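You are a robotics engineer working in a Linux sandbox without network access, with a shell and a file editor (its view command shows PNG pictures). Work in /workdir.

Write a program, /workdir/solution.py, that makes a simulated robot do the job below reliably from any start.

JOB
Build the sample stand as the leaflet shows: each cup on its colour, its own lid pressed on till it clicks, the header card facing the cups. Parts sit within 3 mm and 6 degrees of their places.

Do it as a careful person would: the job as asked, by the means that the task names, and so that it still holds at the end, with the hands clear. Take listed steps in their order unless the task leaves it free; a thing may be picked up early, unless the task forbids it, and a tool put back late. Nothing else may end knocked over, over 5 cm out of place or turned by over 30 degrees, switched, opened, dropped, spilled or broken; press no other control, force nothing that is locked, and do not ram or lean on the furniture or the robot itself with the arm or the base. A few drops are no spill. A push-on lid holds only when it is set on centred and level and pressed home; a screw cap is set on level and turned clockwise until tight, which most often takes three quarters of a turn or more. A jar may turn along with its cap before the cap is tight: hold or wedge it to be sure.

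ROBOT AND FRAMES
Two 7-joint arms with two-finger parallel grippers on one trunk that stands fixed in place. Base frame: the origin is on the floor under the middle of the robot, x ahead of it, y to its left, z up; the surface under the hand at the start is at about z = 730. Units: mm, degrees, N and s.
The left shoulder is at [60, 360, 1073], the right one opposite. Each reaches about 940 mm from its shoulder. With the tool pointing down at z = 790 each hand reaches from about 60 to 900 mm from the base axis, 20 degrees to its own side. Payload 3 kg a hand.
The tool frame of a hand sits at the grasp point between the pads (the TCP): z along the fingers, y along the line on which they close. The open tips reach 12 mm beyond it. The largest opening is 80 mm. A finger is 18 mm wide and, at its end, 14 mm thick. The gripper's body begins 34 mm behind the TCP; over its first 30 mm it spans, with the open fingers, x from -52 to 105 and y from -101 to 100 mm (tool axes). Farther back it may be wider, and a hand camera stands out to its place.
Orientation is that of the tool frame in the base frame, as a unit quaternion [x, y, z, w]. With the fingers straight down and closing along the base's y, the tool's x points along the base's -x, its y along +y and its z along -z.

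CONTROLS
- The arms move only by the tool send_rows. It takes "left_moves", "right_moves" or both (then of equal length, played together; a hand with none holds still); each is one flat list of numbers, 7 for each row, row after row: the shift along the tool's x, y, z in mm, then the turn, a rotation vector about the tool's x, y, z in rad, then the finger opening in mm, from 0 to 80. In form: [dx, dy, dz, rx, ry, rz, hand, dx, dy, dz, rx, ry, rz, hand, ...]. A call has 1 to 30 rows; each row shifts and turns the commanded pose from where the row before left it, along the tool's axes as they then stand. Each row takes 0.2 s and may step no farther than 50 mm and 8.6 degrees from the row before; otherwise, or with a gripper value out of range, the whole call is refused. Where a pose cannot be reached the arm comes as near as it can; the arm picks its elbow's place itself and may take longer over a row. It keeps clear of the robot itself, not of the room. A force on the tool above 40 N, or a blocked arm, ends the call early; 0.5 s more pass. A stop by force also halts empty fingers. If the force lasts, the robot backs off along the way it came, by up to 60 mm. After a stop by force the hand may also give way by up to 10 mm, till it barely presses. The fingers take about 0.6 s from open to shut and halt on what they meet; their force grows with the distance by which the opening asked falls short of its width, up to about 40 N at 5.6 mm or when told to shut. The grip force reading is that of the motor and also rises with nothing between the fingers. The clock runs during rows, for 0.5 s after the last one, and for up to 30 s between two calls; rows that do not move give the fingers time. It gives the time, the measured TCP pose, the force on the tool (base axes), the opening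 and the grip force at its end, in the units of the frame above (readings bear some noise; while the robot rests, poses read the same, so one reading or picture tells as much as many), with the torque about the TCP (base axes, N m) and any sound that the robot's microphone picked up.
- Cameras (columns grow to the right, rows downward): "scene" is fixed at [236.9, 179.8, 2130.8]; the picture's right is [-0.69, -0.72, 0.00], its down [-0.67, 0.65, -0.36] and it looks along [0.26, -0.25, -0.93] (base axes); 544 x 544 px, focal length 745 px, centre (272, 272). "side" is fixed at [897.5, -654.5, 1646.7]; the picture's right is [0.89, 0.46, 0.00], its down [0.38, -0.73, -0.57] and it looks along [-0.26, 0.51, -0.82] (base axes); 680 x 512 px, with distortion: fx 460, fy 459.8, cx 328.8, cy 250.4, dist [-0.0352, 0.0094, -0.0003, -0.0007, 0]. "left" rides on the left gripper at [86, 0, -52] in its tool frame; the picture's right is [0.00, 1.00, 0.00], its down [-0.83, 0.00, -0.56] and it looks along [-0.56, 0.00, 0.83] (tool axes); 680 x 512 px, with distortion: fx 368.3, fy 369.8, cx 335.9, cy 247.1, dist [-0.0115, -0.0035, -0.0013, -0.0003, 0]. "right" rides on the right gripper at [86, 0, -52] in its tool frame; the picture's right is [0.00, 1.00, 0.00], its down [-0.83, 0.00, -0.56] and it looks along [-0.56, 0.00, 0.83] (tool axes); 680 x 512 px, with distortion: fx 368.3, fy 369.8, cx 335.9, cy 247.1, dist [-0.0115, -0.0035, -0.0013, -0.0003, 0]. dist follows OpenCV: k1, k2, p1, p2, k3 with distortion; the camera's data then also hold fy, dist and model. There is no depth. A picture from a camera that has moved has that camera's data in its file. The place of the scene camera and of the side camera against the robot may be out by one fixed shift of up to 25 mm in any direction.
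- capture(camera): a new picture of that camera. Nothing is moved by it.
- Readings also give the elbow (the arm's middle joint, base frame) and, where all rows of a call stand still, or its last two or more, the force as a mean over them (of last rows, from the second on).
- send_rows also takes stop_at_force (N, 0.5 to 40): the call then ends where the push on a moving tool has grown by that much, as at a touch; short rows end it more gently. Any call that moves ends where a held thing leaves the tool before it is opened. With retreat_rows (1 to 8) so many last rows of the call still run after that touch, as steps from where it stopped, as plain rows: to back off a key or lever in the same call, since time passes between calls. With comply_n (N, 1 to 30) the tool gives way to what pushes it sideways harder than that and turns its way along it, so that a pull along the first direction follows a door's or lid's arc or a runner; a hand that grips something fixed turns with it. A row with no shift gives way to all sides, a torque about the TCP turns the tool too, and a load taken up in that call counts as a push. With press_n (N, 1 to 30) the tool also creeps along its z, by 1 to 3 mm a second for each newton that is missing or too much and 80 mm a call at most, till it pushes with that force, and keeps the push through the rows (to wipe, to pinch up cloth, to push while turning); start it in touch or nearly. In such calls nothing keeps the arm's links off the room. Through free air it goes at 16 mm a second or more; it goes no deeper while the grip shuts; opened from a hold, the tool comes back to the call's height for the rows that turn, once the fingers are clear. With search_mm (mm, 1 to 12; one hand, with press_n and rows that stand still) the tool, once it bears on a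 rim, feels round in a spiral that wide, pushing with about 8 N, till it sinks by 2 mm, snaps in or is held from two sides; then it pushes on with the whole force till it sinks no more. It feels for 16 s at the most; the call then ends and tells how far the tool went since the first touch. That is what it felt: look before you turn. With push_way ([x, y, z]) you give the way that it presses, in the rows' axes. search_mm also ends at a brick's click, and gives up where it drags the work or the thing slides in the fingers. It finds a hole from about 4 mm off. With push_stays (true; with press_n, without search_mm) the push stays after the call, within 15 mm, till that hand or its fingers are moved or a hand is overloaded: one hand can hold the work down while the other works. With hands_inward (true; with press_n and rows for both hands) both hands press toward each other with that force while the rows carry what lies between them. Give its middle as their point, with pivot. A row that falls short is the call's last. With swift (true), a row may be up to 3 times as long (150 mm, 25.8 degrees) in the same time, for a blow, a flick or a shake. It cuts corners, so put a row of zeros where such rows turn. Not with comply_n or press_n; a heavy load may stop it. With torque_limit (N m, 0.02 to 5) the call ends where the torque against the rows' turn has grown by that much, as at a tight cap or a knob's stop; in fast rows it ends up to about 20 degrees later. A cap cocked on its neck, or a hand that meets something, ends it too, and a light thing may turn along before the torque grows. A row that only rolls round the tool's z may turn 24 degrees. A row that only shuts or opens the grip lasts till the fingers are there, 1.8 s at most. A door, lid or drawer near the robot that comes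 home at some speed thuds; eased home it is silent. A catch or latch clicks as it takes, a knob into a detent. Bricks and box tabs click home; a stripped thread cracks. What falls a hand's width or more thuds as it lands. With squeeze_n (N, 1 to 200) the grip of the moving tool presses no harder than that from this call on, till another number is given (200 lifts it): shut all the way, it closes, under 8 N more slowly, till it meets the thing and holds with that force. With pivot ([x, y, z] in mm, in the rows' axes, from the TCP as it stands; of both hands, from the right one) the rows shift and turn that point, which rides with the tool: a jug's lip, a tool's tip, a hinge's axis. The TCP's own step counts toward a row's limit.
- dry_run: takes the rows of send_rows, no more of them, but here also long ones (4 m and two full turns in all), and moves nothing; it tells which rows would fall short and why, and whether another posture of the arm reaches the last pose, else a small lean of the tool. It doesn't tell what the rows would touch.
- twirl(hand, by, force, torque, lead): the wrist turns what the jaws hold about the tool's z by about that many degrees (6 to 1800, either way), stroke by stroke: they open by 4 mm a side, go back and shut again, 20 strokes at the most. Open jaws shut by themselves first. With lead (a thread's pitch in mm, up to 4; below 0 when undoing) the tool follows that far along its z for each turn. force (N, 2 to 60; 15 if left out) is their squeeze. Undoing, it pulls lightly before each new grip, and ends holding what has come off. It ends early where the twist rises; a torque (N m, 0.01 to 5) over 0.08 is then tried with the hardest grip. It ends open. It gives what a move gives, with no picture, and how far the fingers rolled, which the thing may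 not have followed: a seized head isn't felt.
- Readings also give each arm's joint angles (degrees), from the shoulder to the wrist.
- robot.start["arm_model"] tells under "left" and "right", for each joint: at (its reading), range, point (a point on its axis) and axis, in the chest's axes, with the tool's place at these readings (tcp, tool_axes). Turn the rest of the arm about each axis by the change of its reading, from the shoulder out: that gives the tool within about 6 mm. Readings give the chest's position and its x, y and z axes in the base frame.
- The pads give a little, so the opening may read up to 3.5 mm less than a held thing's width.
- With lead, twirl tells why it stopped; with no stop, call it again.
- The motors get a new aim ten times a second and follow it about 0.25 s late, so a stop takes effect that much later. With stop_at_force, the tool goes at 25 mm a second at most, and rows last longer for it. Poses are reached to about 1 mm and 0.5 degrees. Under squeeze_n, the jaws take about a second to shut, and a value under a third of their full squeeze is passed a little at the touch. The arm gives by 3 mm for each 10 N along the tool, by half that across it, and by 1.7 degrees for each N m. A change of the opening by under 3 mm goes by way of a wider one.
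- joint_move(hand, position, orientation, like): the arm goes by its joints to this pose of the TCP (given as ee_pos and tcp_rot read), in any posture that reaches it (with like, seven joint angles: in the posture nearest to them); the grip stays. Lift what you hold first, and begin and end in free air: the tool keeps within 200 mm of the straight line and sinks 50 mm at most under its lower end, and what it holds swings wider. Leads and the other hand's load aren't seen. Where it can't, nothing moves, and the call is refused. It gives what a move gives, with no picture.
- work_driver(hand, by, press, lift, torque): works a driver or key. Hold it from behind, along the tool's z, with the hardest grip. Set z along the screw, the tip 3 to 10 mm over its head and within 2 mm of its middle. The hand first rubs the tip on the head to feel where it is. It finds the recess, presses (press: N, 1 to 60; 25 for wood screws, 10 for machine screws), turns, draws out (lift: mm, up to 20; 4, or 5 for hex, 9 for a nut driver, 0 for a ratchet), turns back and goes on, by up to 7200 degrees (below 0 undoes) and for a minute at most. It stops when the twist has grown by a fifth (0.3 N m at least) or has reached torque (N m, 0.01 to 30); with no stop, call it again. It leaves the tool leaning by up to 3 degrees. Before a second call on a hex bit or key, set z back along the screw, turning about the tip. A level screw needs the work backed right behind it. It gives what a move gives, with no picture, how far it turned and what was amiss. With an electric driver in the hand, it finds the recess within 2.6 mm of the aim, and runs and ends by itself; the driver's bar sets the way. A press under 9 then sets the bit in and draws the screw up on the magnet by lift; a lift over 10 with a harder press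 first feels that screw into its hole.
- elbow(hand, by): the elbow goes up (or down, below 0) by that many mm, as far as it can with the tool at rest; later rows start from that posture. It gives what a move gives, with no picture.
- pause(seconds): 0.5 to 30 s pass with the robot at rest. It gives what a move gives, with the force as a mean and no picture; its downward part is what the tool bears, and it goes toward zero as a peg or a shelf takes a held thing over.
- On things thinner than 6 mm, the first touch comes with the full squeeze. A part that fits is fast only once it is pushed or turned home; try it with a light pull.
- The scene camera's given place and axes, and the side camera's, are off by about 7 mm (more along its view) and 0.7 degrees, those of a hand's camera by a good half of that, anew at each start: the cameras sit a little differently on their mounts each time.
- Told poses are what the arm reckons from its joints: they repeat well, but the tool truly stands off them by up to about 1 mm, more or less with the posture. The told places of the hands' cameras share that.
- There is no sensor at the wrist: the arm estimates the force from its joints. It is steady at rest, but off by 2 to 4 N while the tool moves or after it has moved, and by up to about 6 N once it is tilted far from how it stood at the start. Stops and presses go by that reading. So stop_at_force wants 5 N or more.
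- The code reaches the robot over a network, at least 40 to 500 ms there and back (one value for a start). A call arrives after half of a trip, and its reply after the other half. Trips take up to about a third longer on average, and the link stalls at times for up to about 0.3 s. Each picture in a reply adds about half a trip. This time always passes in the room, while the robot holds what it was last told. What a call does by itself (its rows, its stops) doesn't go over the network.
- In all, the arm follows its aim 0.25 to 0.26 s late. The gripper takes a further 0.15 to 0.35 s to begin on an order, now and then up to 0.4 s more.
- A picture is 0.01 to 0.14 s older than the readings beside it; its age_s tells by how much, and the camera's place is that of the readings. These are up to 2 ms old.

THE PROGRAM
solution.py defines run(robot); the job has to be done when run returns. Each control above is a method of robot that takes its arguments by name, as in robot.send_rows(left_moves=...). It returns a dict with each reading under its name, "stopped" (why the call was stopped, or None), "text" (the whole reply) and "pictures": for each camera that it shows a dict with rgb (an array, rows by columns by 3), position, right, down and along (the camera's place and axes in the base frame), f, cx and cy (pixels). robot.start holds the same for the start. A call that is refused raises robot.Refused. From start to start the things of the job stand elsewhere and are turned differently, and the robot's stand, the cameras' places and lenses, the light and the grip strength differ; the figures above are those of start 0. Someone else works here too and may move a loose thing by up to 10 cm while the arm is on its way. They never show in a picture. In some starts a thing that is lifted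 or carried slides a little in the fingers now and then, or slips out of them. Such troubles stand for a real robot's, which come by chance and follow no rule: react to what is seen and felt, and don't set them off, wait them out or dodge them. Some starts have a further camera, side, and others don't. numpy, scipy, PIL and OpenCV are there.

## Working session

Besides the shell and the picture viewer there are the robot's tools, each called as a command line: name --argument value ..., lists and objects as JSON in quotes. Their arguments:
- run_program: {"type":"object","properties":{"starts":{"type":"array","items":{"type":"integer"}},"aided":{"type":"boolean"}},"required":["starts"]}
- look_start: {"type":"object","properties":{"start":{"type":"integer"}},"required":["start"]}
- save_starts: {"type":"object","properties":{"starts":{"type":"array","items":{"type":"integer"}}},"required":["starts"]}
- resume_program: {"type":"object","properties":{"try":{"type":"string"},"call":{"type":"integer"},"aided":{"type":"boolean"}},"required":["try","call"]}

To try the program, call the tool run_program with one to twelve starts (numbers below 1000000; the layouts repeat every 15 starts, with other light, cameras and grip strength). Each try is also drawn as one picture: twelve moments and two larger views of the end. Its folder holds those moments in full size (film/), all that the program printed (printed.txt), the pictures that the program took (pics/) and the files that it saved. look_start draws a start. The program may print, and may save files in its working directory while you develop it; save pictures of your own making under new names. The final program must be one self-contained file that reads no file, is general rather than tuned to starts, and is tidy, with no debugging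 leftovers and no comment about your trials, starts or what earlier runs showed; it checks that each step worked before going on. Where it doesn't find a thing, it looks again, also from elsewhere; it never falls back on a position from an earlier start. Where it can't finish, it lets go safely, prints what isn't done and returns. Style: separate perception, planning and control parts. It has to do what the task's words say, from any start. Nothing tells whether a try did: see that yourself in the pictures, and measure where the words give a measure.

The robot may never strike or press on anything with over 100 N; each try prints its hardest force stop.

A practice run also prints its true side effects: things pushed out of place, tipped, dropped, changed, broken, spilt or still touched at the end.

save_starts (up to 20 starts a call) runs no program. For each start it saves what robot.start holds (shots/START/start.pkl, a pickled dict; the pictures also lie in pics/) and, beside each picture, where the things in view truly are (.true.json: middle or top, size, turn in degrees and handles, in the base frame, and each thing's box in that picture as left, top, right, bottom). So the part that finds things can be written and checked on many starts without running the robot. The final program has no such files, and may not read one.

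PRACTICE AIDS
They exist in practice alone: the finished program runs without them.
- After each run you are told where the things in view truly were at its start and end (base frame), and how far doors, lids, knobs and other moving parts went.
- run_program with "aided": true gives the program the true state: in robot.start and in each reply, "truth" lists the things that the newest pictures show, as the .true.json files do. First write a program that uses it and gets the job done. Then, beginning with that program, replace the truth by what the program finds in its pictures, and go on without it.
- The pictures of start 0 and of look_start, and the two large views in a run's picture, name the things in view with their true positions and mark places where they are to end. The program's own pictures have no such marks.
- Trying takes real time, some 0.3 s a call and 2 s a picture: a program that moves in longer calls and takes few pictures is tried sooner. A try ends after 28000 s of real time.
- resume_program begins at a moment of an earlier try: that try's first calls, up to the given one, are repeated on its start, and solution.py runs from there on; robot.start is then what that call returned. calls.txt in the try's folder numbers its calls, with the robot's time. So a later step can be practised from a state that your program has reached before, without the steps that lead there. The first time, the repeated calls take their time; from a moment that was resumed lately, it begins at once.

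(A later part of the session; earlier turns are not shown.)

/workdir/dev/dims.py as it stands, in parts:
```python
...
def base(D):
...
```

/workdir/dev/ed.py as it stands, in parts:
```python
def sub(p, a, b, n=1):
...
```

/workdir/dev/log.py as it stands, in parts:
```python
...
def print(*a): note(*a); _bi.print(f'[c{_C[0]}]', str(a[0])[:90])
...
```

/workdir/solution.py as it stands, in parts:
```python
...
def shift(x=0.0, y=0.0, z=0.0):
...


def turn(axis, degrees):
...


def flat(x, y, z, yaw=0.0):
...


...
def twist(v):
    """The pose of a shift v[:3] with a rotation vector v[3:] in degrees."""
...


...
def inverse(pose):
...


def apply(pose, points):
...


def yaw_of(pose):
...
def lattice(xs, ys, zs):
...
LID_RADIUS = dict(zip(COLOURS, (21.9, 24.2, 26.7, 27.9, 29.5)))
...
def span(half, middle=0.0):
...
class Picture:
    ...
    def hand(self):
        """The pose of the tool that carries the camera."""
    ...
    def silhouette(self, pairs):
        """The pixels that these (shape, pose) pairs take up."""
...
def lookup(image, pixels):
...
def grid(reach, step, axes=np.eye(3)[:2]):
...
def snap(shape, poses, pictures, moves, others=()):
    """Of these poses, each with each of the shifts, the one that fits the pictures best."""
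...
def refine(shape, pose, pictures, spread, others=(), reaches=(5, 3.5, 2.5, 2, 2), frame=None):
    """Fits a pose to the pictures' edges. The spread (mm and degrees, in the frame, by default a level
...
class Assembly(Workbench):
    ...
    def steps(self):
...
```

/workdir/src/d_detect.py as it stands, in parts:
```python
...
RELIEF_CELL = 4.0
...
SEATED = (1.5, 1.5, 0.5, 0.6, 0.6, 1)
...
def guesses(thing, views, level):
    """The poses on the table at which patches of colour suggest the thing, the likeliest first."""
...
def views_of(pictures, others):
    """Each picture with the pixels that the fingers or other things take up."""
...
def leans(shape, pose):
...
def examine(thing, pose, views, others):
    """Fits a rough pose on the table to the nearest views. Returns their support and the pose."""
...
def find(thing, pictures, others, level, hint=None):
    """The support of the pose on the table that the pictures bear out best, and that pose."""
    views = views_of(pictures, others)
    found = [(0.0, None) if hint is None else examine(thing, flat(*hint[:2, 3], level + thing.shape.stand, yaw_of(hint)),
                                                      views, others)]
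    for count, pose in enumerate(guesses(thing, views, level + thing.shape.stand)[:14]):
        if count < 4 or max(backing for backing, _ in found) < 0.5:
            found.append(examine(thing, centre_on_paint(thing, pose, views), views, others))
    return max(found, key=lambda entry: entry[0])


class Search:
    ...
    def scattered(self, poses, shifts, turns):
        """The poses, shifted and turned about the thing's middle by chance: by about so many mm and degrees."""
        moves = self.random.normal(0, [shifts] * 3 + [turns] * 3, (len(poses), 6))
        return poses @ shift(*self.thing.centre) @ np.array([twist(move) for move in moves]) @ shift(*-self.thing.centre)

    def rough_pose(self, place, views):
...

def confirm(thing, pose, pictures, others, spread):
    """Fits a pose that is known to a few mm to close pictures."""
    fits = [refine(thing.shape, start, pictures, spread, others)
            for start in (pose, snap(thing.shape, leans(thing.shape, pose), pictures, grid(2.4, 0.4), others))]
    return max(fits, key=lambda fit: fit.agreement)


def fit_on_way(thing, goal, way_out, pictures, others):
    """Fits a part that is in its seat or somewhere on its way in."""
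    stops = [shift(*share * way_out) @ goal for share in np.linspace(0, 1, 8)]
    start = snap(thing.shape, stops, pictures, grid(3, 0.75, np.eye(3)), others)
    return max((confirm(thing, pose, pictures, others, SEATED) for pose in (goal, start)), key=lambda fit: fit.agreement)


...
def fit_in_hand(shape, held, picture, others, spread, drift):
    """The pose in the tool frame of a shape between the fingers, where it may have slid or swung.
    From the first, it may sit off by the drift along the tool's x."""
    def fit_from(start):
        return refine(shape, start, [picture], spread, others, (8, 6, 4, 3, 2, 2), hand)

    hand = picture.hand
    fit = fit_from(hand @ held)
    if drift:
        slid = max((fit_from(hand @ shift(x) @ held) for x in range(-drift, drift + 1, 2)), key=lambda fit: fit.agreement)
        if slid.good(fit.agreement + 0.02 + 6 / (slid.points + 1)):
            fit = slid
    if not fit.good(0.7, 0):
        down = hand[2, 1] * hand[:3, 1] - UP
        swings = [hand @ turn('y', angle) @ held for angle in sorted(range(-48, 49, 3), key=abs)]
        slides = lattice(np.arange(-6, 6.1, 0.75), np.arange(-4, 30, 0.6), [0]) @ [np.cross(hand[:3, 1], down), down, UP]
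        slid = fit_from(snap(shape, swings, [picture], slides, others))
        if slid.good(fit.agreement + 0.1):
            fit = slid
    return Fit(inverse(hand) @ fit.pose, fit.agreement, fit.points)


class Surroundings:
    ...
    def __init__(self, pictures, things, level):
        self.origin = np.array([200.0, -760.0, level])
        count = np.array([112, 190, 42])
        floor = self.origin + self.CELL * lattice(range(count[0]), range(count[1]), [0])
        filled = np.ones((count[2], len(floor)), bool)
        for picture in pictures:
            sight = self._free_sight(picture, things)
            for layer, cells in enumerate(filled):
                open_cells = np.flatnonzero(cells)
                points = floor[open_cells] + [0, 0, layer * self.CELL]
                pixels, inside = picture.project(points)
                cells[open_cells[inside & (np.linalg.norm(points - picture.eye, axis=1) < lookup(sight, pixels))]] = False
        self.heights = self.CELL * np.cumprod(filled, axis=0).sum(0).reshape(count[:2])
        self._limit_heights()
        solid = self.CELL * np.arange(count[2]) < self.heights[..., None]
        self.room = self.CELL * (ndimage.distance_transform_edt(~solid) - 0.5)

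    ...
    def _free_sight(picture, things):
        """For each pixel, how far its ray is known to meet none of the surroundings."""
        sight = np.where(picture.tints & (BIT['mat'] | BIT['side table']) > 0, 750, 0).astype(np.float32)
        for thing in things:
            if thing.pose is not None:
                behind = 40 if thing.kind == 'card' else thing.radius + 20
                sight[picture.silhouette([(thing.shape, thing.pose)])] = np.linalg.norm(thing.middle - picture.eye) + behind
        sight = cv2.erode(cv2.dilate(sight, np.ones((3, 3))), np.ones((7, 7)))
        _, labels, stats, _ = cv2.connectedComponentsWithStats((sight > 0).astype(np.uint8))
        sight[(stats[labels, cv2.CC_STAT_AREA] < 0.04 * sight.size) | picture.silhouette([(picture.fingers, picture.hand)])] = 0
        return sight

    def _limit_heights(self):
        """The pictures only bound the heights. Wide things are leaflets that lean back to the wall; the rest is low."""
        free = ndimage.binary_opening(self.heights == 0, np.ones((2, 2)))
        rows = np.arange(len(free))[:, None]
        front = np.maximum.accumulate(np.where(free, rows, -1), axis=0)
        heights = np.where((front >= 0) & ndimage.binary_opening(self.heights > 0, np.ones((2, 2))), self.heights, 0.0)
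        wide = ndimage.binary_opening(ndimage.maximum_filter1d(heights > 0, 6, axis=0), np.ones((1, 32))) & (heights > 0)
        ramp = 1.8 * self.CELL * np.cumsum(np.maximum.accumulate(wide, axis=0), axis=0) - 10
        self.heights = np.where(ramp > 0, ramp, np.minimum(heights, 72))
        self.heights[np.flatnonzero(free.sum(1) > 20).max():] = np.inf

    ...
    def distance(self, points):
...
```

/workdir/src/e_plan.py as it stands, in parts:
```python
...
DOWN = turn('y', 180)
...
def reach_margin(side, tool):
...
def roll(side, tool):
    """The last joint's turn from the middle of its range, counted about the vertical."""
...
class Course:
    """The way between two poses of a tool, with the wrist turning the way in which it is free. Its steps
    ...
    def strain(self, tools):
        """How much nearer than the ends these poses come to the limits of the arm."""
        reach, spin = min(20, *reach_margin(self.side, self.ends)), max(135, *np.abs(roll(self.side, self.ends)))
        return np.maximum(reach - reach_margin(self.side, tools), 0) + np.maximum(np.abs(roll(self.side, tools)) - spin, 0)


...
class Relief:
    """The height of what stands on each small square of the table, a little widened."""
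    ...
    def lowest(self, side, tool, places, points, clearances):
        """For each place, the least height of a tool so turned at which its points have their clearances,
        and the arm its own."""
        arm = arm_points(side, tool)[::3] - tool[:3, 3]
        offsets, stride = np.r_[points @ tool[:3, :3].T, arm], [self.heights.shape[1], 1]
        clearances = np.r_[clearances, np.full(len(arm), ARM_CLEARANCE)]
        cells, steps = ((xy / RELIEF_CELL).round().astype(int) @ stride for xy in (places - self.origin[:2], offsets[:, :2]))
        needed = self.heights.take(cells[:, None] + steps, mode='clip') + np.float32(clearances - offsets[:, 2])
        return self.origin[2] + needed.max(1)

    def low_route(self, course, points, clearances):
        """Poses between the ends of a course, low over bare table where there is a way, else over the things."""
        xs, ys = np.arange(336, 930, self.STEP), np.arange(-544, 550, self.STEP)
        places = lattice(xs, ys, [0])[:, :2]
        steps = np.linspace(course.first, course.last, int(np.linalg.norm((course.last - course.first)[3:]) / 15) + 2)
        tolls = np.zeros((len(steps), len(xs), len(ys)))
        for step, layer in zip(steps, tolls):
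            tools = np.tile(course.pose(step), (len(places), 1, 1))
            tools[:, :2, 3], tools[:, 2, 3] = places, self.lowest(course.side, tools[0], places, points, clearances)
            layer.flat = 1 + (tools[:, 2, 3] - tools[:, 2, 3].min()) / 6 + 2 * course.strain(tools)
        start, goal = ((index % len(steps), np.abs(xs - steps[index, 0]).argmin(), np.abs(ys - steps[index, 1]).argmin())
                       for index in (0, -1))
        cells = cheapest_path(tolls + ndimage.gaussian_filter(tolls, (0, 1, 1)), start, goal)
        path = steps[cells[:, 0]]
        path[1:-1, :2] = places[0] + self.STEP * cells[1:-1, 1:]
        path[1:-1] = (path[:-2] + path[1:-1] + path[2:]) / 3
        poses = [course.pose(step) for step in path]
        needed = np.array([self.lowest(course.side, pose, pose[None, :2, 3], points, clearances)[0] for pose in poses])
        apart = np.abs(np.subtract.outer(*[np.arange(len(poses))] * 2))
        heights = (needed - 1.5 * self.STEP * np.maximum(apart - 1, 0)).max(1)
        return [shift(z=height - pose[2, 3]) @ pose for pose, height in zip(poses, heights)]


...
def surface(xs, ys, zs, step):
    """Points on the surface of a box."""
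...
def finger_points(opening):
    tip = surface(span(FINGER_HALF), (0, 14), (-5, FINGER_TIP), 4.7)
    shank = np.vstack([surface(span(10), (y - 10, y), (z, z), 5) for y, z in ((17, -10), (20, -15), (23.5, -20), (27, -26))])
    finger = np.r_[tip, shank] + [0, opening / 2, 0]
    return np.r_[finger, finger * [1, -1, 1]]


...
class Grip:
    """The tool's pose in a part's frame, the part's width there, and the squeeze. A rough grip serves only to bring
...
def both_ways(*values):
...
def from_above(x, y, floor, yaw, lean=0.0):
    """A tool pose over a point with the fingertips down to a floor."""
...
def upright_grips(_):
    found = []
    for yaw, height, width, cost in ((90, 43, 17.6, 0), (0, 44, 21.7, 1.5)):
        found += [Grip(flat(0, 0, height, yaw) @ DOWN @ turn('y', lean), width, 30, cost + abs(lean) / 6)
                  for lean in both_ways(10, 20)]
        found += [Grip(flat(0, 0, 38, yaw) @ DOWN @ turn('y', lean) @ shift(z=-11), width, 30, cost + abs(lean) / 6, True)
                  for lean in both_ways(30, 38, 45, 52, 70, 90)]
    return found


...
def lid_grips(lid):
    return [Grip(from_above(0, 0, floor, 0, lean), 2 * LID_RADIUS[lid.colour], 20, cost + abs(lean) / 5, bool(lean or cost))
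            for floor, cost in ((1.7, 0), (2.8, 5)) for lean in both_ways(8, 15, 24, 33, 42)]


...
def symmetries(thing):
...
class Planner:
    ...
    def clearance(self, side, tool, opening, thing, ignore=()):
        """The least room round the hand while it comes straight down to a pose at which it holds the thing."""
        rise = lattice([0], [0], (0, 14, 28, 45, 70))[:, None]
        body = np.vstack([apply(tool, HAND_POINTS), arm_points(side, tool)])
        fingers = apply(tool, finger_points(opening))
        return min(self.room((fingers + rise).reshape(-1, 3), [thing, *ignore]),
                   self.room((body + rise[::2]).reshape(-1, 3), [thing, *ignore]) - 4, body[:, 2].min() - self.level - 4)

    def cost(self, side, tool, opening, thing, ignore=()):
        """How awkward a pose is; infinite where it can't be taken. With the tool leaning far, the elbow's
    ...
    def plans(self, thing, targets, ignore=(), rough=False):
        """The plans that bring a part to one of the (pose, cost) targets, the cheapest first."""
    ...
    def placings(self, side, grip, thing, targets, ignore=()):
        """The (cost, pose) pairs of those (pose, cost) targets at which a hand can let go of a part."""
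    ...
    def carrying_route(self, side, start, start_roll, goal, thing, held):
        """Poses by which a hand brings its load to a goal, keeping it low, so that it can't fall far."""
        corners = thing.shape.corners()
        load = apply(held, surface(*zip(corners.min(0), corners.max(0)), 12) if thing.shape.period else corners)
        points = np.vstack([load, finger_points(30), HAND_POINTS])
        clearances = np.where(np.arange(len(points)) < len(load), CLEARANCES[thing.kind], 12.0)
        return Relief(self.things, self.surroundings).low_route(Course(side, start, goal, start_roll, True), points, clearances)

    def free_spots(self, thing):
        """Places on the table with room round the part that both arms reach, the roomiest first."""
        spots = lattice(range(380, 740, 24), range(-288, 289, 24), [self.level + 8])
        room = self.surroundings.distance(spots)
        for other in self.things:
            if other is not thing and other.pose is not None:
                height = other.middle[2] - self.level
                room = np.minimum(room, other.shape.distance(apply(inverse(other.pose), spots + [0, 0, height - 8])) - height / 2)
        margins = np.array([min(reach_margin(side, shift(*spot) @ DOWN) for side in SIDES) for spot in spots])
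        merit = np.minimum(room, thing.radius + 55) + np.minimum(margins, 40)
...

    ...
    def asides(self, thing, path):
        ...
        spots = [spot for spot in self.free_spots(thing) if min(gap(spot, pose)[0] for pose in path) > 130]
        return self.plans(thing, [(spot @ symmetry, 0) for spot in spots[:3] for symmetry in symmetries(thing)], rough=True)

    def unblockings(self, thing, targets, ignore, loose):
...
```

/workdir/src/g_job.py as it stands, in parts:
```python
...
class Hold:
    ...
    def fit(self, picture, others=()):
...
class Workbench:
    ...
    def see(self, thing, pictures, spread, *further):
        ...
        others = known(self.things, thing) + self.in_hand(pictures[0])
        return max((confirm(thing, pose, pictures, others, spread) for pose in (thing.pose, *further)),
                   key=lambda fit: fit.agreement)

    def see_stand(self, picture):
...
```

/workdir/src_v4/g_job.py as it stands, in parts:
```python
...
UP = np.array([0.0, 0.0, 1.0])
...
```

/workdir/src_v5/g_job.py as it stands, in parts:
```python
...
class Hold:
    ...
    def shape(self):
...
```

```bash
cd /workdir; cat -n src/g_job.py | sed -n 270,510p
```

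```text
   270	        end = raised(goal, above)
   271	        self.go(arm, [*arm.route(goal, max(end[2, 3], self.level + TRAVEL_HEIGHT))[:-1], end])
   272	
   273	    def park(self, arm):
   274	        goal = mirrored(arm.side, *PARKING)
   275	        if gap(arm.pose, goal)[0] > 30:
   276	            self.go(arm, arm.route(goal, self.level + TRAVEL_HEIGHT))
   277	
   278	    def way_to(self, pose):
   279	        """The tool's poses by which the held part comes to a pose."""
   280	        hold, arm = self.hold, self.hold.arm
   281	        goal = hold.tool_for(pose)
   282	        if np.linalg.norm((goal - arm.pose)[:2, 3]) < 15 and gap(goal, arm.pose)[1] < 10:
   283	            return [goal]
   284	        return [*self.planner.carrying_route(arm.side, arm.pose, arm.roll, goal, hold.thing, hold.held), goal]
   285	
   286	    def carry(self, pose):
   287	        """Brings the held part to a pose, looking at it on the way. Returns the last picture."""
   288	        hold, arm = self.hold, self.hold.arm
   289	        self.make_way(arm)
   290	        for _ in range(6):
   291	            path = self.way_to(pose)
   292	            near = len(path) < 17
   293	            try:
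   294	                self.go(arm, path if near else path[:-9], step=30)
   295	            except Slip:
   296	                near = False
   297	                arm.still(4)
   298	            picture = self.see_hold()
   299	            if near:
   300	                return picture
   301	        raise Trouble(f'the {hold.thing} does not get to its place')
   302	
   303	    # ---- taking and setting down ----
   304	
   305	    def take(self, thing, pick):
   306	        """Looks at the part from near by, brings the fingers round it and shuts them."""
   307	        arm = self.arms[pick.side]
   308	        arm.opening, self.focus = pick.opening, thing.middle
   309	        self.travel(arm, pick.tool, 65)
   310	        fit = self.see(thing, [arm.look()], STANDING)
   311	        if not fit.good():
   312	            raise Trouble(f'the {thing} is not where it was')
   313	        correction = fit.pose @ inverse(thing.pose)
   314	        tool, thing.pose = correction @ pick.tool, fit.pose
   315	        clear = apply(thing.pose, thing.shape.corners())[:, 2].max() - tool[2, 3] + FINGER_TIP + 8
   316	        arm.move(raised(tool, clear + 12), step=20)
   317	        arm.settle(raised(tool, clear), 6 * UP, tolerance=0.8, tries=2)
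   318	        if arm.feel(UP * (tool - arm.pose)[2, 3], 7) > 2.5:
   319	            self.failed_picks.append(pick.tool)
   320	            raise Trouble(f'the fingers met something on the way to the {thing}')
   321	        if pick.second is not None:
   322	            arm.move(correction @ pick.second, step=3)
   323	        grip = pick.grip
   324	        arm.shut(grip.squeeze, grip.closed)
   325	        x, _, z = (inverse(tool) @ arm.pose)[:3, 3] * (pick.second is None)
   326	        hold = Hold(arm, thing, replace(grip, tool=grip.tool @ shift(x, 0, z - grip.sag)), thing.pose)
   327	        if not hold.filled:
   328	            self.failed_picks.append(pick.tool)
   329	            raise Trouble(f'the fingers missed the {thing}')
   330	        if thing.way_out is not None:
   331	            thing.way_out *= np.sign((tool[:3, 3] - thing.middle) @ thing.way_out)
   332	        self.hold, thing.pose = hold, None
   333	
   334	    def lift(self):
   335	        hold = self.hold
   336	        with suppress(Slip):
   337	            if hold.thing.way_out is not None:
   338	                self.back_out()
   339	            else:
   340	                hold.arm.slide(25 * hold.pose[:3, 2] if hold.thing is self.card else (15 + hold.grip.sag) * UP, step=8)
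   341	        self.see_hold()
   342	
   343	    def let_go(self):
   344	        hold, self.hold = self.hold, None
   345	        hold.thing.pose = hold.pose
   346	        hold.arm.open(hold.grip.width + 8)
   347	        hold.arm.slide(20 * UP, step=8)
   348	        hold.arm.slide(40 * UP)
   349	
   350	    def line_up(self, goal, way, depth, point=(0, 0, 0), tolerance=0.35):
   351	        """Brings a point of the held part in front of an opening that begins so far before the goal."""
   352	        hold = self.hold
   353	        hold.thing.way_out = -(depth + 6) * way
   354	        hold.arm.settle(shift(*-(depth + 3) * way) @ hold.tool_for(goal), -6 * way, apply(hold.held, point), tolerance)
   355	
   356	    def plug_in(self, goal, depth):
   357	        """Pushes the held part down into an opening."""
   358	        hold = self.hold
   359	        self.line_up(goal, -UP, depth)
   360	        if hold.arm.feel((hold.lag(goal, -UP) + 2) * -UP) > 3.5:
   361	            hold.arm.press(-UP, 8, 1.2)
   362	
   363	    def back_out(self):
   364	        """Draws the held part out of the opening into which it was going."""
   365	        thing = self.hold.thing
   366	        if thing.way_out is not None:
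   367	            self.hold.arm.slide(thing.way_out, step=6, comply_n=4)
   368	            thing.way_out = None
   369	
   370	    def set_down(self, pose):
   371	        hold = self.hold
   372	        self.carry(raised(pose, 25))
   373	        hold.arm.feel((hold.lag(pose, -UP) - 0.5 + hold.grip.sag / 2) * -UP, 5)
   374	        self.let_go()
   375	        hold.thing.pose = pose
   376	
   377	    def return_card(self):
   378	        """Sets the held card back in its holder."""
   379	        hold, self.card.tried_seat = self.hold, None
   380	        if not self.planner.placings(hold.arm.side, hold.grip, self.card, [(raised(self.holder.pose, CARD_SEAT), 0)],
   381	                                     [self.holder]):
   382	            raise Trouble('the holder of the card is out of reach')
   383	        for probe in PROBES:
   384	            picture = self.carry(raised(self.holder.pose, HOLDER_TOP + 15))
   385	            self.holder.pose = self.see(self.holder, [picture], STANDING).pose
   386	            goal = raised(self.holder.pose, CARD_SEAT)
   387	            self.plug_in(goal @ shift(*probe), HOLDER_TOP - CARD_SEAT)
   388	            self.see_hold()
   389	            if misfit(self.card, hold.pose, goal) < 6:
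   390	                self.card.way_out = None
   391	                return self.let_go()
   392	            self.back_out()
   393	        raise Trouble('the card does not go into its holder')
   394	
   395	    def regrip_card(self):
   396	        """Stands the card on the table between the loosened fingers, and takes it anew."""
   397	        hold, arm, grip = self.hold, self.hold.arm, second_card_grip(self.hold.grip)
   398	        spot = self.planner.standing_spot(arm.side, (hold.grip, grip), self.card, hold.pose)
   399	        if spot is None:
   400	            raise Trouble('there is no room to stand the card on the table')
   401	        self.make_way(arm)
   402	        self.go(arm, self.way_to(raised(spot, 40)), step=30)
   403	        arm.feel(-45 * UP, 5)
   404	        arm.open(grip.width + 5)
   405	        hold.grip = grip
   406	        arm.move(hold.tool_for(spot), step=5)
   407	        arm.shut(grip.squeeze)
   408	        arm.slide(15 * UP, step=8)
   409	        hold.grip = replace(grip, tool=inverse(hold.fit(arm.look()).pose), drift=0)
   410	
   411	    def put_away(self):
   412	        """Sets the held part down where it came from or on a free spot."""
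   413	        hold = self.hold
   414	        if hold.thing is self.card:
   415	            return self.return_card()
   416	        hold.grip = replace(hold.grip, run_up=0.0, rough=True)
   417	        spots = self.planner.free_spots(hold.thing)[:8]
   418	        if abs(hold.origin[2, 3] - self.level) < 2 and tilt_of(hold.origin) < 2:
   419	            spots.append(hold.origin)
   420	        targets = [(spot @ symmetry, gap(spot, hold.pose)[0] / 100)
   421	                   for spot in spots for symmetry in symmetries(hold.thing)]
   422	        places = self.planner.placings(hold.arm.side, hold.grip, hold.thing, targets)
   423	        if not places:
   424	            raise Trouble(f'there is no room to set the {hold.thing} down')
   425	        self.set_down(places[0][1])
   426	
   427	    def relay(self, plan):
   428	        self.take(plan.thing, plan.pick)
   429	        self.lift()
   430	        self.set_down(plan.target)
   431	        if plan.pick.grip.rough:
   432	            self.locate(plan.thing, self.look_round(plan.thing.middle), plan.thing.pose)
   433	
   434	    def drag(self, plan):
   435	        """Drags the card along in its holder."""
   436	        for obstacle in plan.obstacles:
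   437	            plans = self.planner.asides(obstacle, [self.card.pose, *plan.path])
   438	            if not plans:
   439	                raise Trouble(f'the {obstacle} is in the way of the card')
   440	            self.relay(self.choose(plans))
   441	        self.take(self.card, plan.pick)
   442	        self.see_hold()
   443	        hold, self.dragged = self.hold, True
   444	        try:
   445	            hold.arm.move(*(raised(hold.tool_for(pose), 2.5) for pose in [hold.pose, *plan.path]), step=8)
   446	            hold.arm.slide(-2 * UP)
   447	        finally:
   448	            self.let_go()
   449	            self.stand_card(flat(*self.card.pose[:2, 3], self.level + CARD_SEAT, yaw_of(self.card.pose)))
   450	
   451	    def fetch(self, thing, seats, ignore=()):
   452	        """Takes the part so that it can go to one of the seats. Returns that seat."""
   453	        targets = [(self.base.pose @ seat @ symmetry, 0) for seat in seats for symmetry in symmetries(thing)]
   454	        for _ in range(6):
   455	            if self.hold is not None:
   456	                hold = self.hold
   457	                if hold.thing is thing and (places := self.planner.placings(hold.arm.side, hold.grip, thing, targets, ignore)):
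   458	                    return inverse(self.base.pose) @ places[0][1]
   459	                self.put_away()
   460	            if thing.pose is None:
   461	                raise Trouble(f'the {thing} is not to be seen')
   462	            if plans := self.planner.plans(thing, targets, ignore):
   463	                self.take(thing, self.choose(plans).pick)
   464	                self.lift()
   465	                continue
   466	            movable = [t for t in self.loose() if t.pose is not None and t not in (thing, self.card, self.shelf)]
   467	            if plans := (self.planner.relays(thing, targets, ignore) or self.planner.turnings(thing)
   468	                         or self.planner.unblockings(thing, targets, ignore, movable)):
   469	                self.relay(self.choose(plans))
   470	            elif self.card.pose is not None and (plans := self.planner.clearings(thing, self.card, self.holder)):
   471	                self.drag(self.choose(plans))
   472	            else:
   473	                break
   474	        raise Trouble(f'no hand can take the {thing} to its place')
   475	
   476	    def still_held(self):
   477	        """Whether a part is still between the fingers. The grip for a cup stays open without it."""
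   478	        hold = self.hold
   479	        if hold is None:
   480	            return False
   481	        self.focus = apply(hold.pose, hold.thing.centre)
   482	        hold.arm.still(4)
   483	        if hold.filled and hold.grip.closed:
   484	            return hold.fit(hold.arm.look()).good(0.4)
   485	        return hold.filled
   486	
   487	    def free_hands(self):
   488	        """Puts away what a hand still holds, at worst just below it, and takes both hands off."""
   489	        for _ in range(2):
   490	            if self.still_held() and self.hold.thing.seat is None:
   491	                with suppress(Trouble):
   492	                    self.back_out()
   493	                    self.put_away()
   494	        if self.still_held():
   495	            self.hold.arm.feel((self.level - self.hold.arm.pose[2, 3]) * UP)
   496	            self.let_go()
   497	        self.hold = None
   498	        for arm in self.arms.values():
   499	            arm.open(max(arm.opening, arm.width + 10))
   500	            self.park(arm)
   501	
   502	    def take_stock(self):
   503	        """Clears the view and looks over the table. The card stays in the hand, as it can't stand by itself."""
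   504	        if self.still_held() and self.hold.thing is self.card:
   505	            self.back_out()
   506	            self.regrip_card()
   507	        else:
   508	            self.free_hands()
   509	        self.survey()
```

```bash
cd /workdir; cat -n src/h_steps.py; cat dev/ed.py
```

```text
     1	
     2	
     3	# ======================================================================================
     4	# The job: the leaflet's steps
     5	# ======================================================================================
     6	
     7	class Assembly(Workbench):
     8	
     9	    def aim(self, picture, seat, receiver):
    10	        """Measures the stand, and then the part that offers the seat, which has some play. Returns the seat's pose."""
    11	        self.see_stand(picture)
    12	        goal = self.base.pose @ seat
    13	        if receiver is not None:
    14	            fit = self.see(receiver, [picture], SIDE_PLAY if receiver.kind == 'upright' else PLAY)
    15	            if fit.points > 25 and not fit.good(0.3):
    16	                raise Trouble(f'the {receiver} is not where it was')
    17	            if fit.good():
    18	                goal = fit.pose @ inverse(receiver.pose) @ goal
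    19	        return goal
    20	
    21	    def insert(self, seat, offset, set_in, receiver):
    22	        """Sets the held part in its seat from an offset and lets go. Where it stops short, it tries a little aside."""
    23	        hold, self.hold.thing.tried_seat = self.hold, seat
    24	        tolerance = 2.2 if hold.grip.run_up else 7.5 + hold.grip.sag / 2
    25	        for probe in PROBES:
    26	            goal = self.aim(self.carry(shift(*offset) @ self.base.pose @ seat), seat, receiver)
    27	            set_in(goal @ shift(*probe))
    28	            if hold.thing.seat is None:
    29	                self.see_stand(self.see_hold())
    30	            if hold.thing.seat is not None or misfit(hold.thing, hold.pose, self.base.pose @ seat) < tolerance:
    31	                return self.let_go()
    32	            self.back_out()
    33	        raise Trouble(f'the {hold.thing} does not go into its place')
    34	
    35	    def check_seated(self, thing, arm):
    36	        """Looks whether a part has stayed in its seat; in doubt, also from another side."""
    37	        self.focus, pictures = thing.middle, [arm.look()]
    38	        self.see_stand(pictures[0])
    39	        if not self.note_seated(thing, pictures):
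    40	            high = raised(arm.pose, 40)
    41	            arm.move(high, high @ turn('z', np.copysign(60, roll(arm.side, high))))
    42	            if not self.note_seated(thing, [*pictures, arm.look()]):
    43	                raise Trouble(f'the {thing} has not stayed in its place')
    44	
    45	    def mount(self, seat, offset, set_in, receiver):
    46	        hold = self.hold
    47	        self.insert(seat, offset, set_in, receiver)
    48	        self.check_seated(hold.thing, hold.arm)
    49	
    50	    def plug(self, seat, depth, receiver, aside=0.0):
    51	        offset = (depth + 15) * UP + aside * self.base.pose[:3, 1]
    52	        self.mount(seat, offset, lambda goal: self.plug_in(goal, depth), receiver)
    53	
    54	    @staticmethod
    55	    def vacant(seats, things):
    56	        return [seat for seat in seats if all(t.seat is None or gap(seat, t.seat)[0] > 50 for t in things)]
    57	
    58	    def fit_upright(self, upright):
    59	        seats = [flat(x, ROW_Y, MORTISE_FLOOR) for x in span(MORTISE_X)]
    60	        self.plug(self.fetch(upright, self.vacant(seats, self.uprights)), BASE_TOP - MORTISE_FLOOR, self.base)
    61	
    62	    def fit_shelf(self, shelf):
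    63	        first, second = sorted((apply(t.seat, [0, 0, SHOULDER]) for t in self.uprights), key=lambda point: point[0])
    64	        x, y, _ = second - first
    65	        seat = flat(*(first + second)[:2] / 2, MORTISE_FLOOR + SHOULDER, np.degrees(np.arctan2(y, x)))
    66	        self.plug(self.fetch(shelf, [seat], self.uprights), UPRIGHT_HEIGHT - SHOULDER, None)
    67	
    68	    def fit_peg(self, peg):
    69	        seats = [t.seat @ shift(z=CROSS_HOLE_Z - PEG_SIDE / 2) for t in self.uprights]
    70	        seat = self.fetch(peg, self.vacant(seats, self.pegs), [self.shelf, *self.uprights])
    71	        upright = min(self.uprights, key=lambda upright: gap(upright.seat, seat)[0])
    72	        self.mount(seat, 8 * UP - PEG_RUN_UP * (self.base.pose @ seat)[:3, 1], self.push_peg, upright)
    73	
    74	    def push_peg(self, goal):
    75	        """Nothing stops a peg at its place, and the stand slides easily, so it goes by sight alone."""
    76	        hold, way = self.hold, goal[:3, 1]
    77	        self.line_up(goal, way, PEG_HALF + 11, (0, PEG_HALF, 0))
    78	        for _ in range(4):
    79	            hold.arm.feel((hold.lag(goal, way) + 0.3) * way)
    80	            self.see_stand(self.see_hold())
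    81	            goal = self.base.pose @ hold.thing.tried_seat
    82	            if not 1.2 < abs(hold.lag(goal, way)) < PEG_HALF:
    83	                break
    84	
    85	    def place_cup(self, cup):
    86	        seat = flat(*apply(self.shelf.seat, [DOT_X[cup.colour], 0, 0])[:2], BASE_TOP)
    87	        self.mount(self.fetch(cup, [seat], [self.shelf]), (SHELF_TOP - BASE_TOP + 15) * UP, self.lower_cup, self.shelf)
    88	
    89	    def lower_cup(self, goal):
    90	        """The fingertips stay above the shelf, so the lowest cup settles the last bit by itself."""
    91	        hold = self.hold
    92	        self.line_up(goal, -UP, SHELF_TOP - BASE_TOP, tolerance=0.6)
    93	        room = apply(hold.arm.pose, finger_points(hold.grip.width))[:, 2].min() - self.level - SHELF_TOP - 1
    94	        hold.arm.feel(min(room, hold.lag(goal, -UP) + hold.grip.sag / 2) * -UP)
    95	
    96	    def fit_lid(self, lid):
    97	        cup = self.cups[COLOURS.index(lid.colour)]
    98	        seat = self.fetch(lid, [raised(cup.seat, CUP_HEIGHT[lid.colour] - LID_OVERLAP)], [cup])
    99	        arm = self.hold.arm
   100	        self.insert(seat, (LID_OVERLAP + 20) * UP, self.set_lid, cup)
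   101	        if lid.seat is None:
   102	            self.press_home(lid, arm)
   103	        self.check_seated(lid, arm)
   104	
   105	    def set_lid(self, goal):
   106	        self.line_up(goal, -UP, LID_OVERLAP)
   107	        self.snap_on(self.hold.thing, self.hold.arm, [14])
   108	
   109	    def snap_on(self, lid, arm, forces):
   110	        """Comes down on a lid's seat and presses ever harder. The lid counts as mounted once it is heard to snap."""
   111	        snaps = self.link.snaps
   112	        arm.feel(-10 * UP, 5, step=2)
   113	        for force in forces:
   114	            if self.link.snaps == snaps:
   115	                arm.press(-UP, force, 1.0)
   116	        if self.link.snaps > snaps:
   117	            lid.seat = lid.tried_seat
   118	
   119	    def press_home(self, lid, arm):
   120	        """Presses with shut fingers on a lid that lies loose on its cup; from its rim they would slide off."""
   121	        picture = arm.look()
   122	        self.see_stand(picture)
   123	        goal, fit = self.base.pose @ lid.tried_seat, self.see(lid, [picture], SEATED)
   124	        if not fit.good(0.45) or misfit(lid, fit.pose, raised(goal, 2)) > 3.5:
   125	            raise Trouble(f'the {lid} lies askew on its cup')
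   126	        arm.shut(20)
   127	        arm.slide(apply(goal, [0, 0, LID_HEIGHT + FINGER_TIP + 7]) - arm.pose[:3, 3], step=10)
   128	        self.snap_on(lid, arm, [20, 25, 30])
   129	        arm.slide(50 * UP)
   130	        arm.open(80)
   131	        if lid.seat is None:
   132	            raise Trouble(f'the {lid} does not snap on')
   133	
   134	    def fit_card(self, card):
   135	        if self.dragged and card.pose is not None and card.way_out is None:
   136	            if plans := self.planner.drags(card, self.holder, [(self.card_home, 0)]):
   137	                self.drag(self.choose(plans))
   138	                self.dragged = False
   139	        seat = self.fetch(card, [shift(0, SLOT_Y, SLOT_FLOOR)], [self.holder])
   140	        self.plug(seat, BASE_TOP - SLOT_FLOOR, self.base, 8.0)
   141	
   142	    def steps(self):
   143	        order = ((self.fit_upright, self.uprights), (self.fit_shelf, [self.shelf]), (self.fit_peg, self.pegs),
   144	                 (self.place_cup, self.cups), (self.fit_lid, self.lids), (self.fit_card, [self.card]))
   145	        return [(step, thing) for step, things in order for thing in things]
   146	
   147	    def pending(self):
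   148	        return [(step, thing) for step, thing in self.steps() if thing.seat is None]
   149	
   150	    def build(self):
   151	        """Does the steps in their order. After any trouble it takes stock anew."""
   152	        troubles, in_order = Counter(), False
   153	        while pending := self.pending():
   154	            step, thing = pending[0]
   155	            try:
   156	                if in_order:
   157	                    step(thing)
   158	                else:
   159	                    self.take_stock()
   160	                in_order = True
   161	            except Trouble as trouble:
   162	                print(f'Trouble: {trouble}.')
   163	                in_order = False
   164	                troubles[thing] += 1
   165	                if troubles[thing] > 5:
   166	                    break
   167	
   168	
   169	def run(robot):
   170	    job = Assembly(robot)
   171	    for action in (job.build, job.free_hands):
   172	        try:
   173	            action()
   174	        except Exception as error:
   175	            print(f'Stopped: {error!r}.')
   176	    missing = [str(thing) for _, thing in job.pending()]
   177	    print(f'Not in place: {", ".join(missing)}.' if missing else 'The stand is built.')
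def sub(p, a, b, n=1):
    p='/workdir/'+p; s=open(p).read(); assert a in s, (p, a); open(p,'w').write(s.replace(a,b) if n==0 else s.replace(a,b,n))
def between(p, a, b, new):
    p='/workdir/'+p; s=open(p).read(); i=s.index(a); j=s.index(b,i) if b else len(s); open(p,'w').write(s[:i]+new+s[j:])
```

```bash
cd /workdir; cp -r src src_v7; cd dev; python3 - <<'EOF'
from ed import *
D='src/d_detect.py'; E='src/e_plan.py'; G='src/g_job.py'
sub(D,"""    views = views_of(pictures, others)
    found = [(0.0, None) if hint is None else examine(thing, flat(*hint[:2, 3], level + thing.shape.stand, yaw_of(hint)),
                                                      views, others)]
    for count, pose in enumerate(guesses(thing, views, level + thing.shape.stand)[:14]):
""","""    views, level = views_of(pictures, others), level + thing.shape.stand
    found = [(0.0, None) if hint is None else examine(thing, flat(*hint[:2, 3], level, yaw_of(hint)), views, others)]
    for count, pose in enumerate(guesses(thing, views, level)[:14]):
""")
sub(D,"""        moves = self.random.normal(0, [shifts] * 3 + [turns] * 3, (len(poses), 6))
        return poses @ shift(*self.thing.centre) @ np.array([twist(move) for move in moves]) @ shift(*-self.thing.centre)
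""","""        moves = [twist(move) for move in self.random.normal(0, [shifts] * 3 + [turns] * 3, (len(poses), 6))]
        return poses @ shift(*self.thing.centre) @ np.array(moves) @ shift(*-self.thing.centre)
""")
sub(D,"""    fits = [refine(thing.shape, start, pictures, spread, others)
            for start in (pose, snap(thing.shape, leans(thing.shape, pose), pictures, grid(2.4, 0.4), others))]
    return max(fits, key=lambda fit: fit.agreement)
""","""    snapped = snap(thing.shape, leans(thing.shape, pose), pictures, grid(2.4, 0.4), others)
    return best_fit(refine(thing.shape, start, pictures, spread, others) for start in (pose, snapped))
""")
sub(D,"""def confirm(thing,""","""def best_fit(fits):
    return max(fits, key=lambda fit: fit.agreement)


def confirm(thing,""")
sub(D,"return max((confirm(thing, pose, pictures, others, SEATED) for pose in (goal, start)), key=lambda fit: fit.agreement)",
      "return best_fit(confirm(thing, pose, pictures, others, SEATED) for pose in (goal, start))")
sub(D,"slid = max((fit_from(hand @ shift(x) @ held) for x in range(-drift, drift + 1, 2)), key=lambda fit: fit.agreement)",
      "slid = best_fit(fit_from(hand @ shift(x) @ held) for x in range(-drift, drift + 1, 2))")
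sub(G,"""        return max((confirm(thing, pose, pictures, others, spread) for pose in (thing.pose, *further)),
                   key=lambda fit: fit.agreement)
""","""        return best_fit(confirm(thing, pose, pictures, others, spread) for pose in (thing.pose, *further))
""")
sub(D,"""        slides = lattice(np.arange(-6, 6.1, 0.75), np.arange(-4, 30, 0.6), [0]) @ [np.cross(hand[:3, 1], down), down, UP]
""","""        across = np.cross(hand[:3, 1], down)
        slides = lattice(np.arange(-6, 6.1, 0.75), np.arange(-4, 30, 0.6), [0]) @ [across, down, UP]
""")
sub(D,"""                cells[open_cells[inside & (np.linalg.norm(points - picture.eye, axis=1) < lookup(sight, pixels))]] = False
""","""                seen_through = inside & (np.linalg.norm(points - picture.eye, axis=1) < lookup(sight, pixels))
                cells[open_cells[seen_through]] = False
""")
sub(D,"""                behind = 40 if thing.kind == 'card' else thing.radius + 20
                sight[picture.silhouette([(thing.shape, thing.pose)])] = np.linalg.norm(thing.middle - picture.eye) + behind
""","""                far = np.linalg.norm(thing.middle - picture.eye) + (40 if thing.kind == 'card' else thing.radius + 20)
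                sight[picture.silhouette([(thing.shape, thing.pose)])] = far
""")
sub(D,"""        sight[(stats[labels, cv2.CC_STAT_AREA] < 0.04 * sight.size) | picture.silhouette([(picture.fingers, picture.hand)])] = 0
""","""        sight[stats[labels, cv2.CC_STAT_AREA] < 0.04 * sight.size] = 0
        sight[picture.silhouette([(picture.fingers, picture.hand)])] = 0
""")
sub(D,"""        wide = ndimage.binary_opening(ndimage.maximum_filter1d(heights > 0, 6, axis=0), np.ones((1, 32))) & (heights > 0)
""","""        taken = heights > 0
        wide = taken & ndimage.binary_opening(ndimage.maximum_filter1d(taken, 6, axis=0), np.ones((1, 32)))
""")
sub(E,"""        reach, spin = min(20, *reach_margin(self.side, self.ends)), max(135, *np.abs(roll(self.side, self.ends)))
        return np.maximum(reach - reach_margin(self.side, tools), 0) + np.maximum(np.abs(roll(self.side, tools)) - spin, 0)
""","""        stretch = min(20, *reach_margin(self.side, self.ends)) - reach_margin(self.side, tools)
        winding = np.abs(roll(self.side, tools)) - max(135, *np.abs(roll(self.side, self.ends)))
        return np.maximum(stretch, 0) + np.maximum(winding, 0)
""")
sub(E,"""        cells, steps = ((xy / RELIEF_CELL).round().astype(int) @ stride for xy in (places - self.origin[:2], offsets[:, :2]))
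""","""        cells, steps = ((xy / RELIEF_CELL).round().astype(int) @ stride
                        for xy in (places - self.origin[:2], offsets[:, :2]))
""")
sub(E,"""        start, goal = ((index % len(steps), np.abs(xs - steps[index, 0]).argmin(), np.abs(ys - steps[index, 1]).argmin())
                       for index in (0, -1))
""","""        start, goal = ((index, np.abs(xs - steps[index, 0]).argmin(), np.abs(ys - steps[index, 1]).argmin())
                       for index in (0, len(steps) - 1))
""")
sub(E,"""    shank = np.vstack([surface(span(10), (y - 10, y), (z, z), 5) for y, z in ((17, -10), (20, -15), (23.5, -20), (27, -26))])
    finger = np.r_[tip, shank] + [0, opening / 2, 0]
""","""    shank = [surface(span(10), (y - 10, y), (z, z), 5) for y, z in ((17, -10), (20, -15), (23.5, -20), (27, -26))]
    finger = np.vstack([tip, *shank]) + [0, opening / 2, 0]
""")
sub(E,"""        found += [Grip(flat(0, 0, 38, yaw) @ DOWN @ turn('y', lean) @ shift(z=-11), width, 30, cost + abs(lean) / 6, True)
                  for lean in both_ways(30, 38, 45, 52, 70, 90)]
""","""        found += [Grip(flat(0, 0, 38, yaw) @ DOWN @ turn('y', lean) @ shift(z=-11), width, 30, cost + abs(lean) / 6,
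                       rough=True) for lean in both_ways(30, 38, 45, 52, 70, 90)]
""")
sub(E,"""    return [Grip(from_above(0, 0, floor, 0, lean), 2 * LID_RADIUS[lid.colour], 20, cost + abs(lean) / 5, bool(lean or cost))
""","""    width = 2 * LID_RADIUS[lid.colour]
    return [Grip(from_above(0, 0, floor, 0, lean), width, 20, cost + abs(lean) / 5, rough=bool(lean or cost))
""")
sub(E,"""                   self.room((body + rise[::2]).reshape(-1, 3), [thing, *ignore]) - 4, body[:, 2].min() - self.level - 4)
""","""                   self.room((body + rise[::2]).reshape(-1, 3), [thing, *ignore]) - 4,
                   body[:, 2].min() - self.level - 4)
""")
sub(E,"""        return Relief(self.things, self.surroundings).low_route(Course(side, start, goal, start_roll, True), points, clearances)
""","""        course = Course(side, start, goal, start_roll, steady=True)
        return Relief(self.things, self.surroundings).low_route(course, points, clearances)
""")
sub(E,"""                room = np.minimum(room, other.shape.distance(apply(inverse(other.pose), spots + [0, 0, height - 8])) - height / 2)
""","""                abreast = apply(inverse(other.pose), spots + [0, 0, height - 8])
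                room = np.minimum(room, other.shape.distance(abreast) - height / 2)
""")
sub(E,"""        return self.plans(thing, [(spot @ symmetry, 0) for spot in spots[:3] for symmetry in symmetries(thing)], rough=True)
""","""        targets = [(spot @ symmetry, 0) for spot in spots[:3] for symmetry in symmetries(thing)]
        return self.plans(thing, targets, rough=True)
""")
sub(G,"""            if self.hold is not None:
                hold = self.hold
                if hold.thing is thing and (places := self.planner.placings(hold.arm.side, hold.grip, thing, targets, ignore)):
                    return inverse(self.base.pose) @ places[0][1]
""","""            if (hold := self.hold) is not None:
                places = hold.thing is thing and self.planner.placings(hold.arm.side, hold.grip, thing, targets, ignore)
                if places:
                    return inverse(self.base.pose) @ places[0][1]
""")
EOF
cd ..; awk 'length>120 {print FILENAME": "FNR": "length}' src/*.py; dev/build.sh; cat dev/build.sh; python3 -c "import solution; print('ok')"; wc solution.py
```

```text
#!/bin/bash
# build.sh [extra dev file]: concatenates the modules
cd /workdir; cat src/[a-y]_*.py > dev/core.py
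if [ -n "$1" ]; then cat dev/core.py "$@" > solution.py; else cp dev/core.py solution.py; fi
python3 -m py_compile solution.py
ok
  2613  14646 125445 solution.py
```

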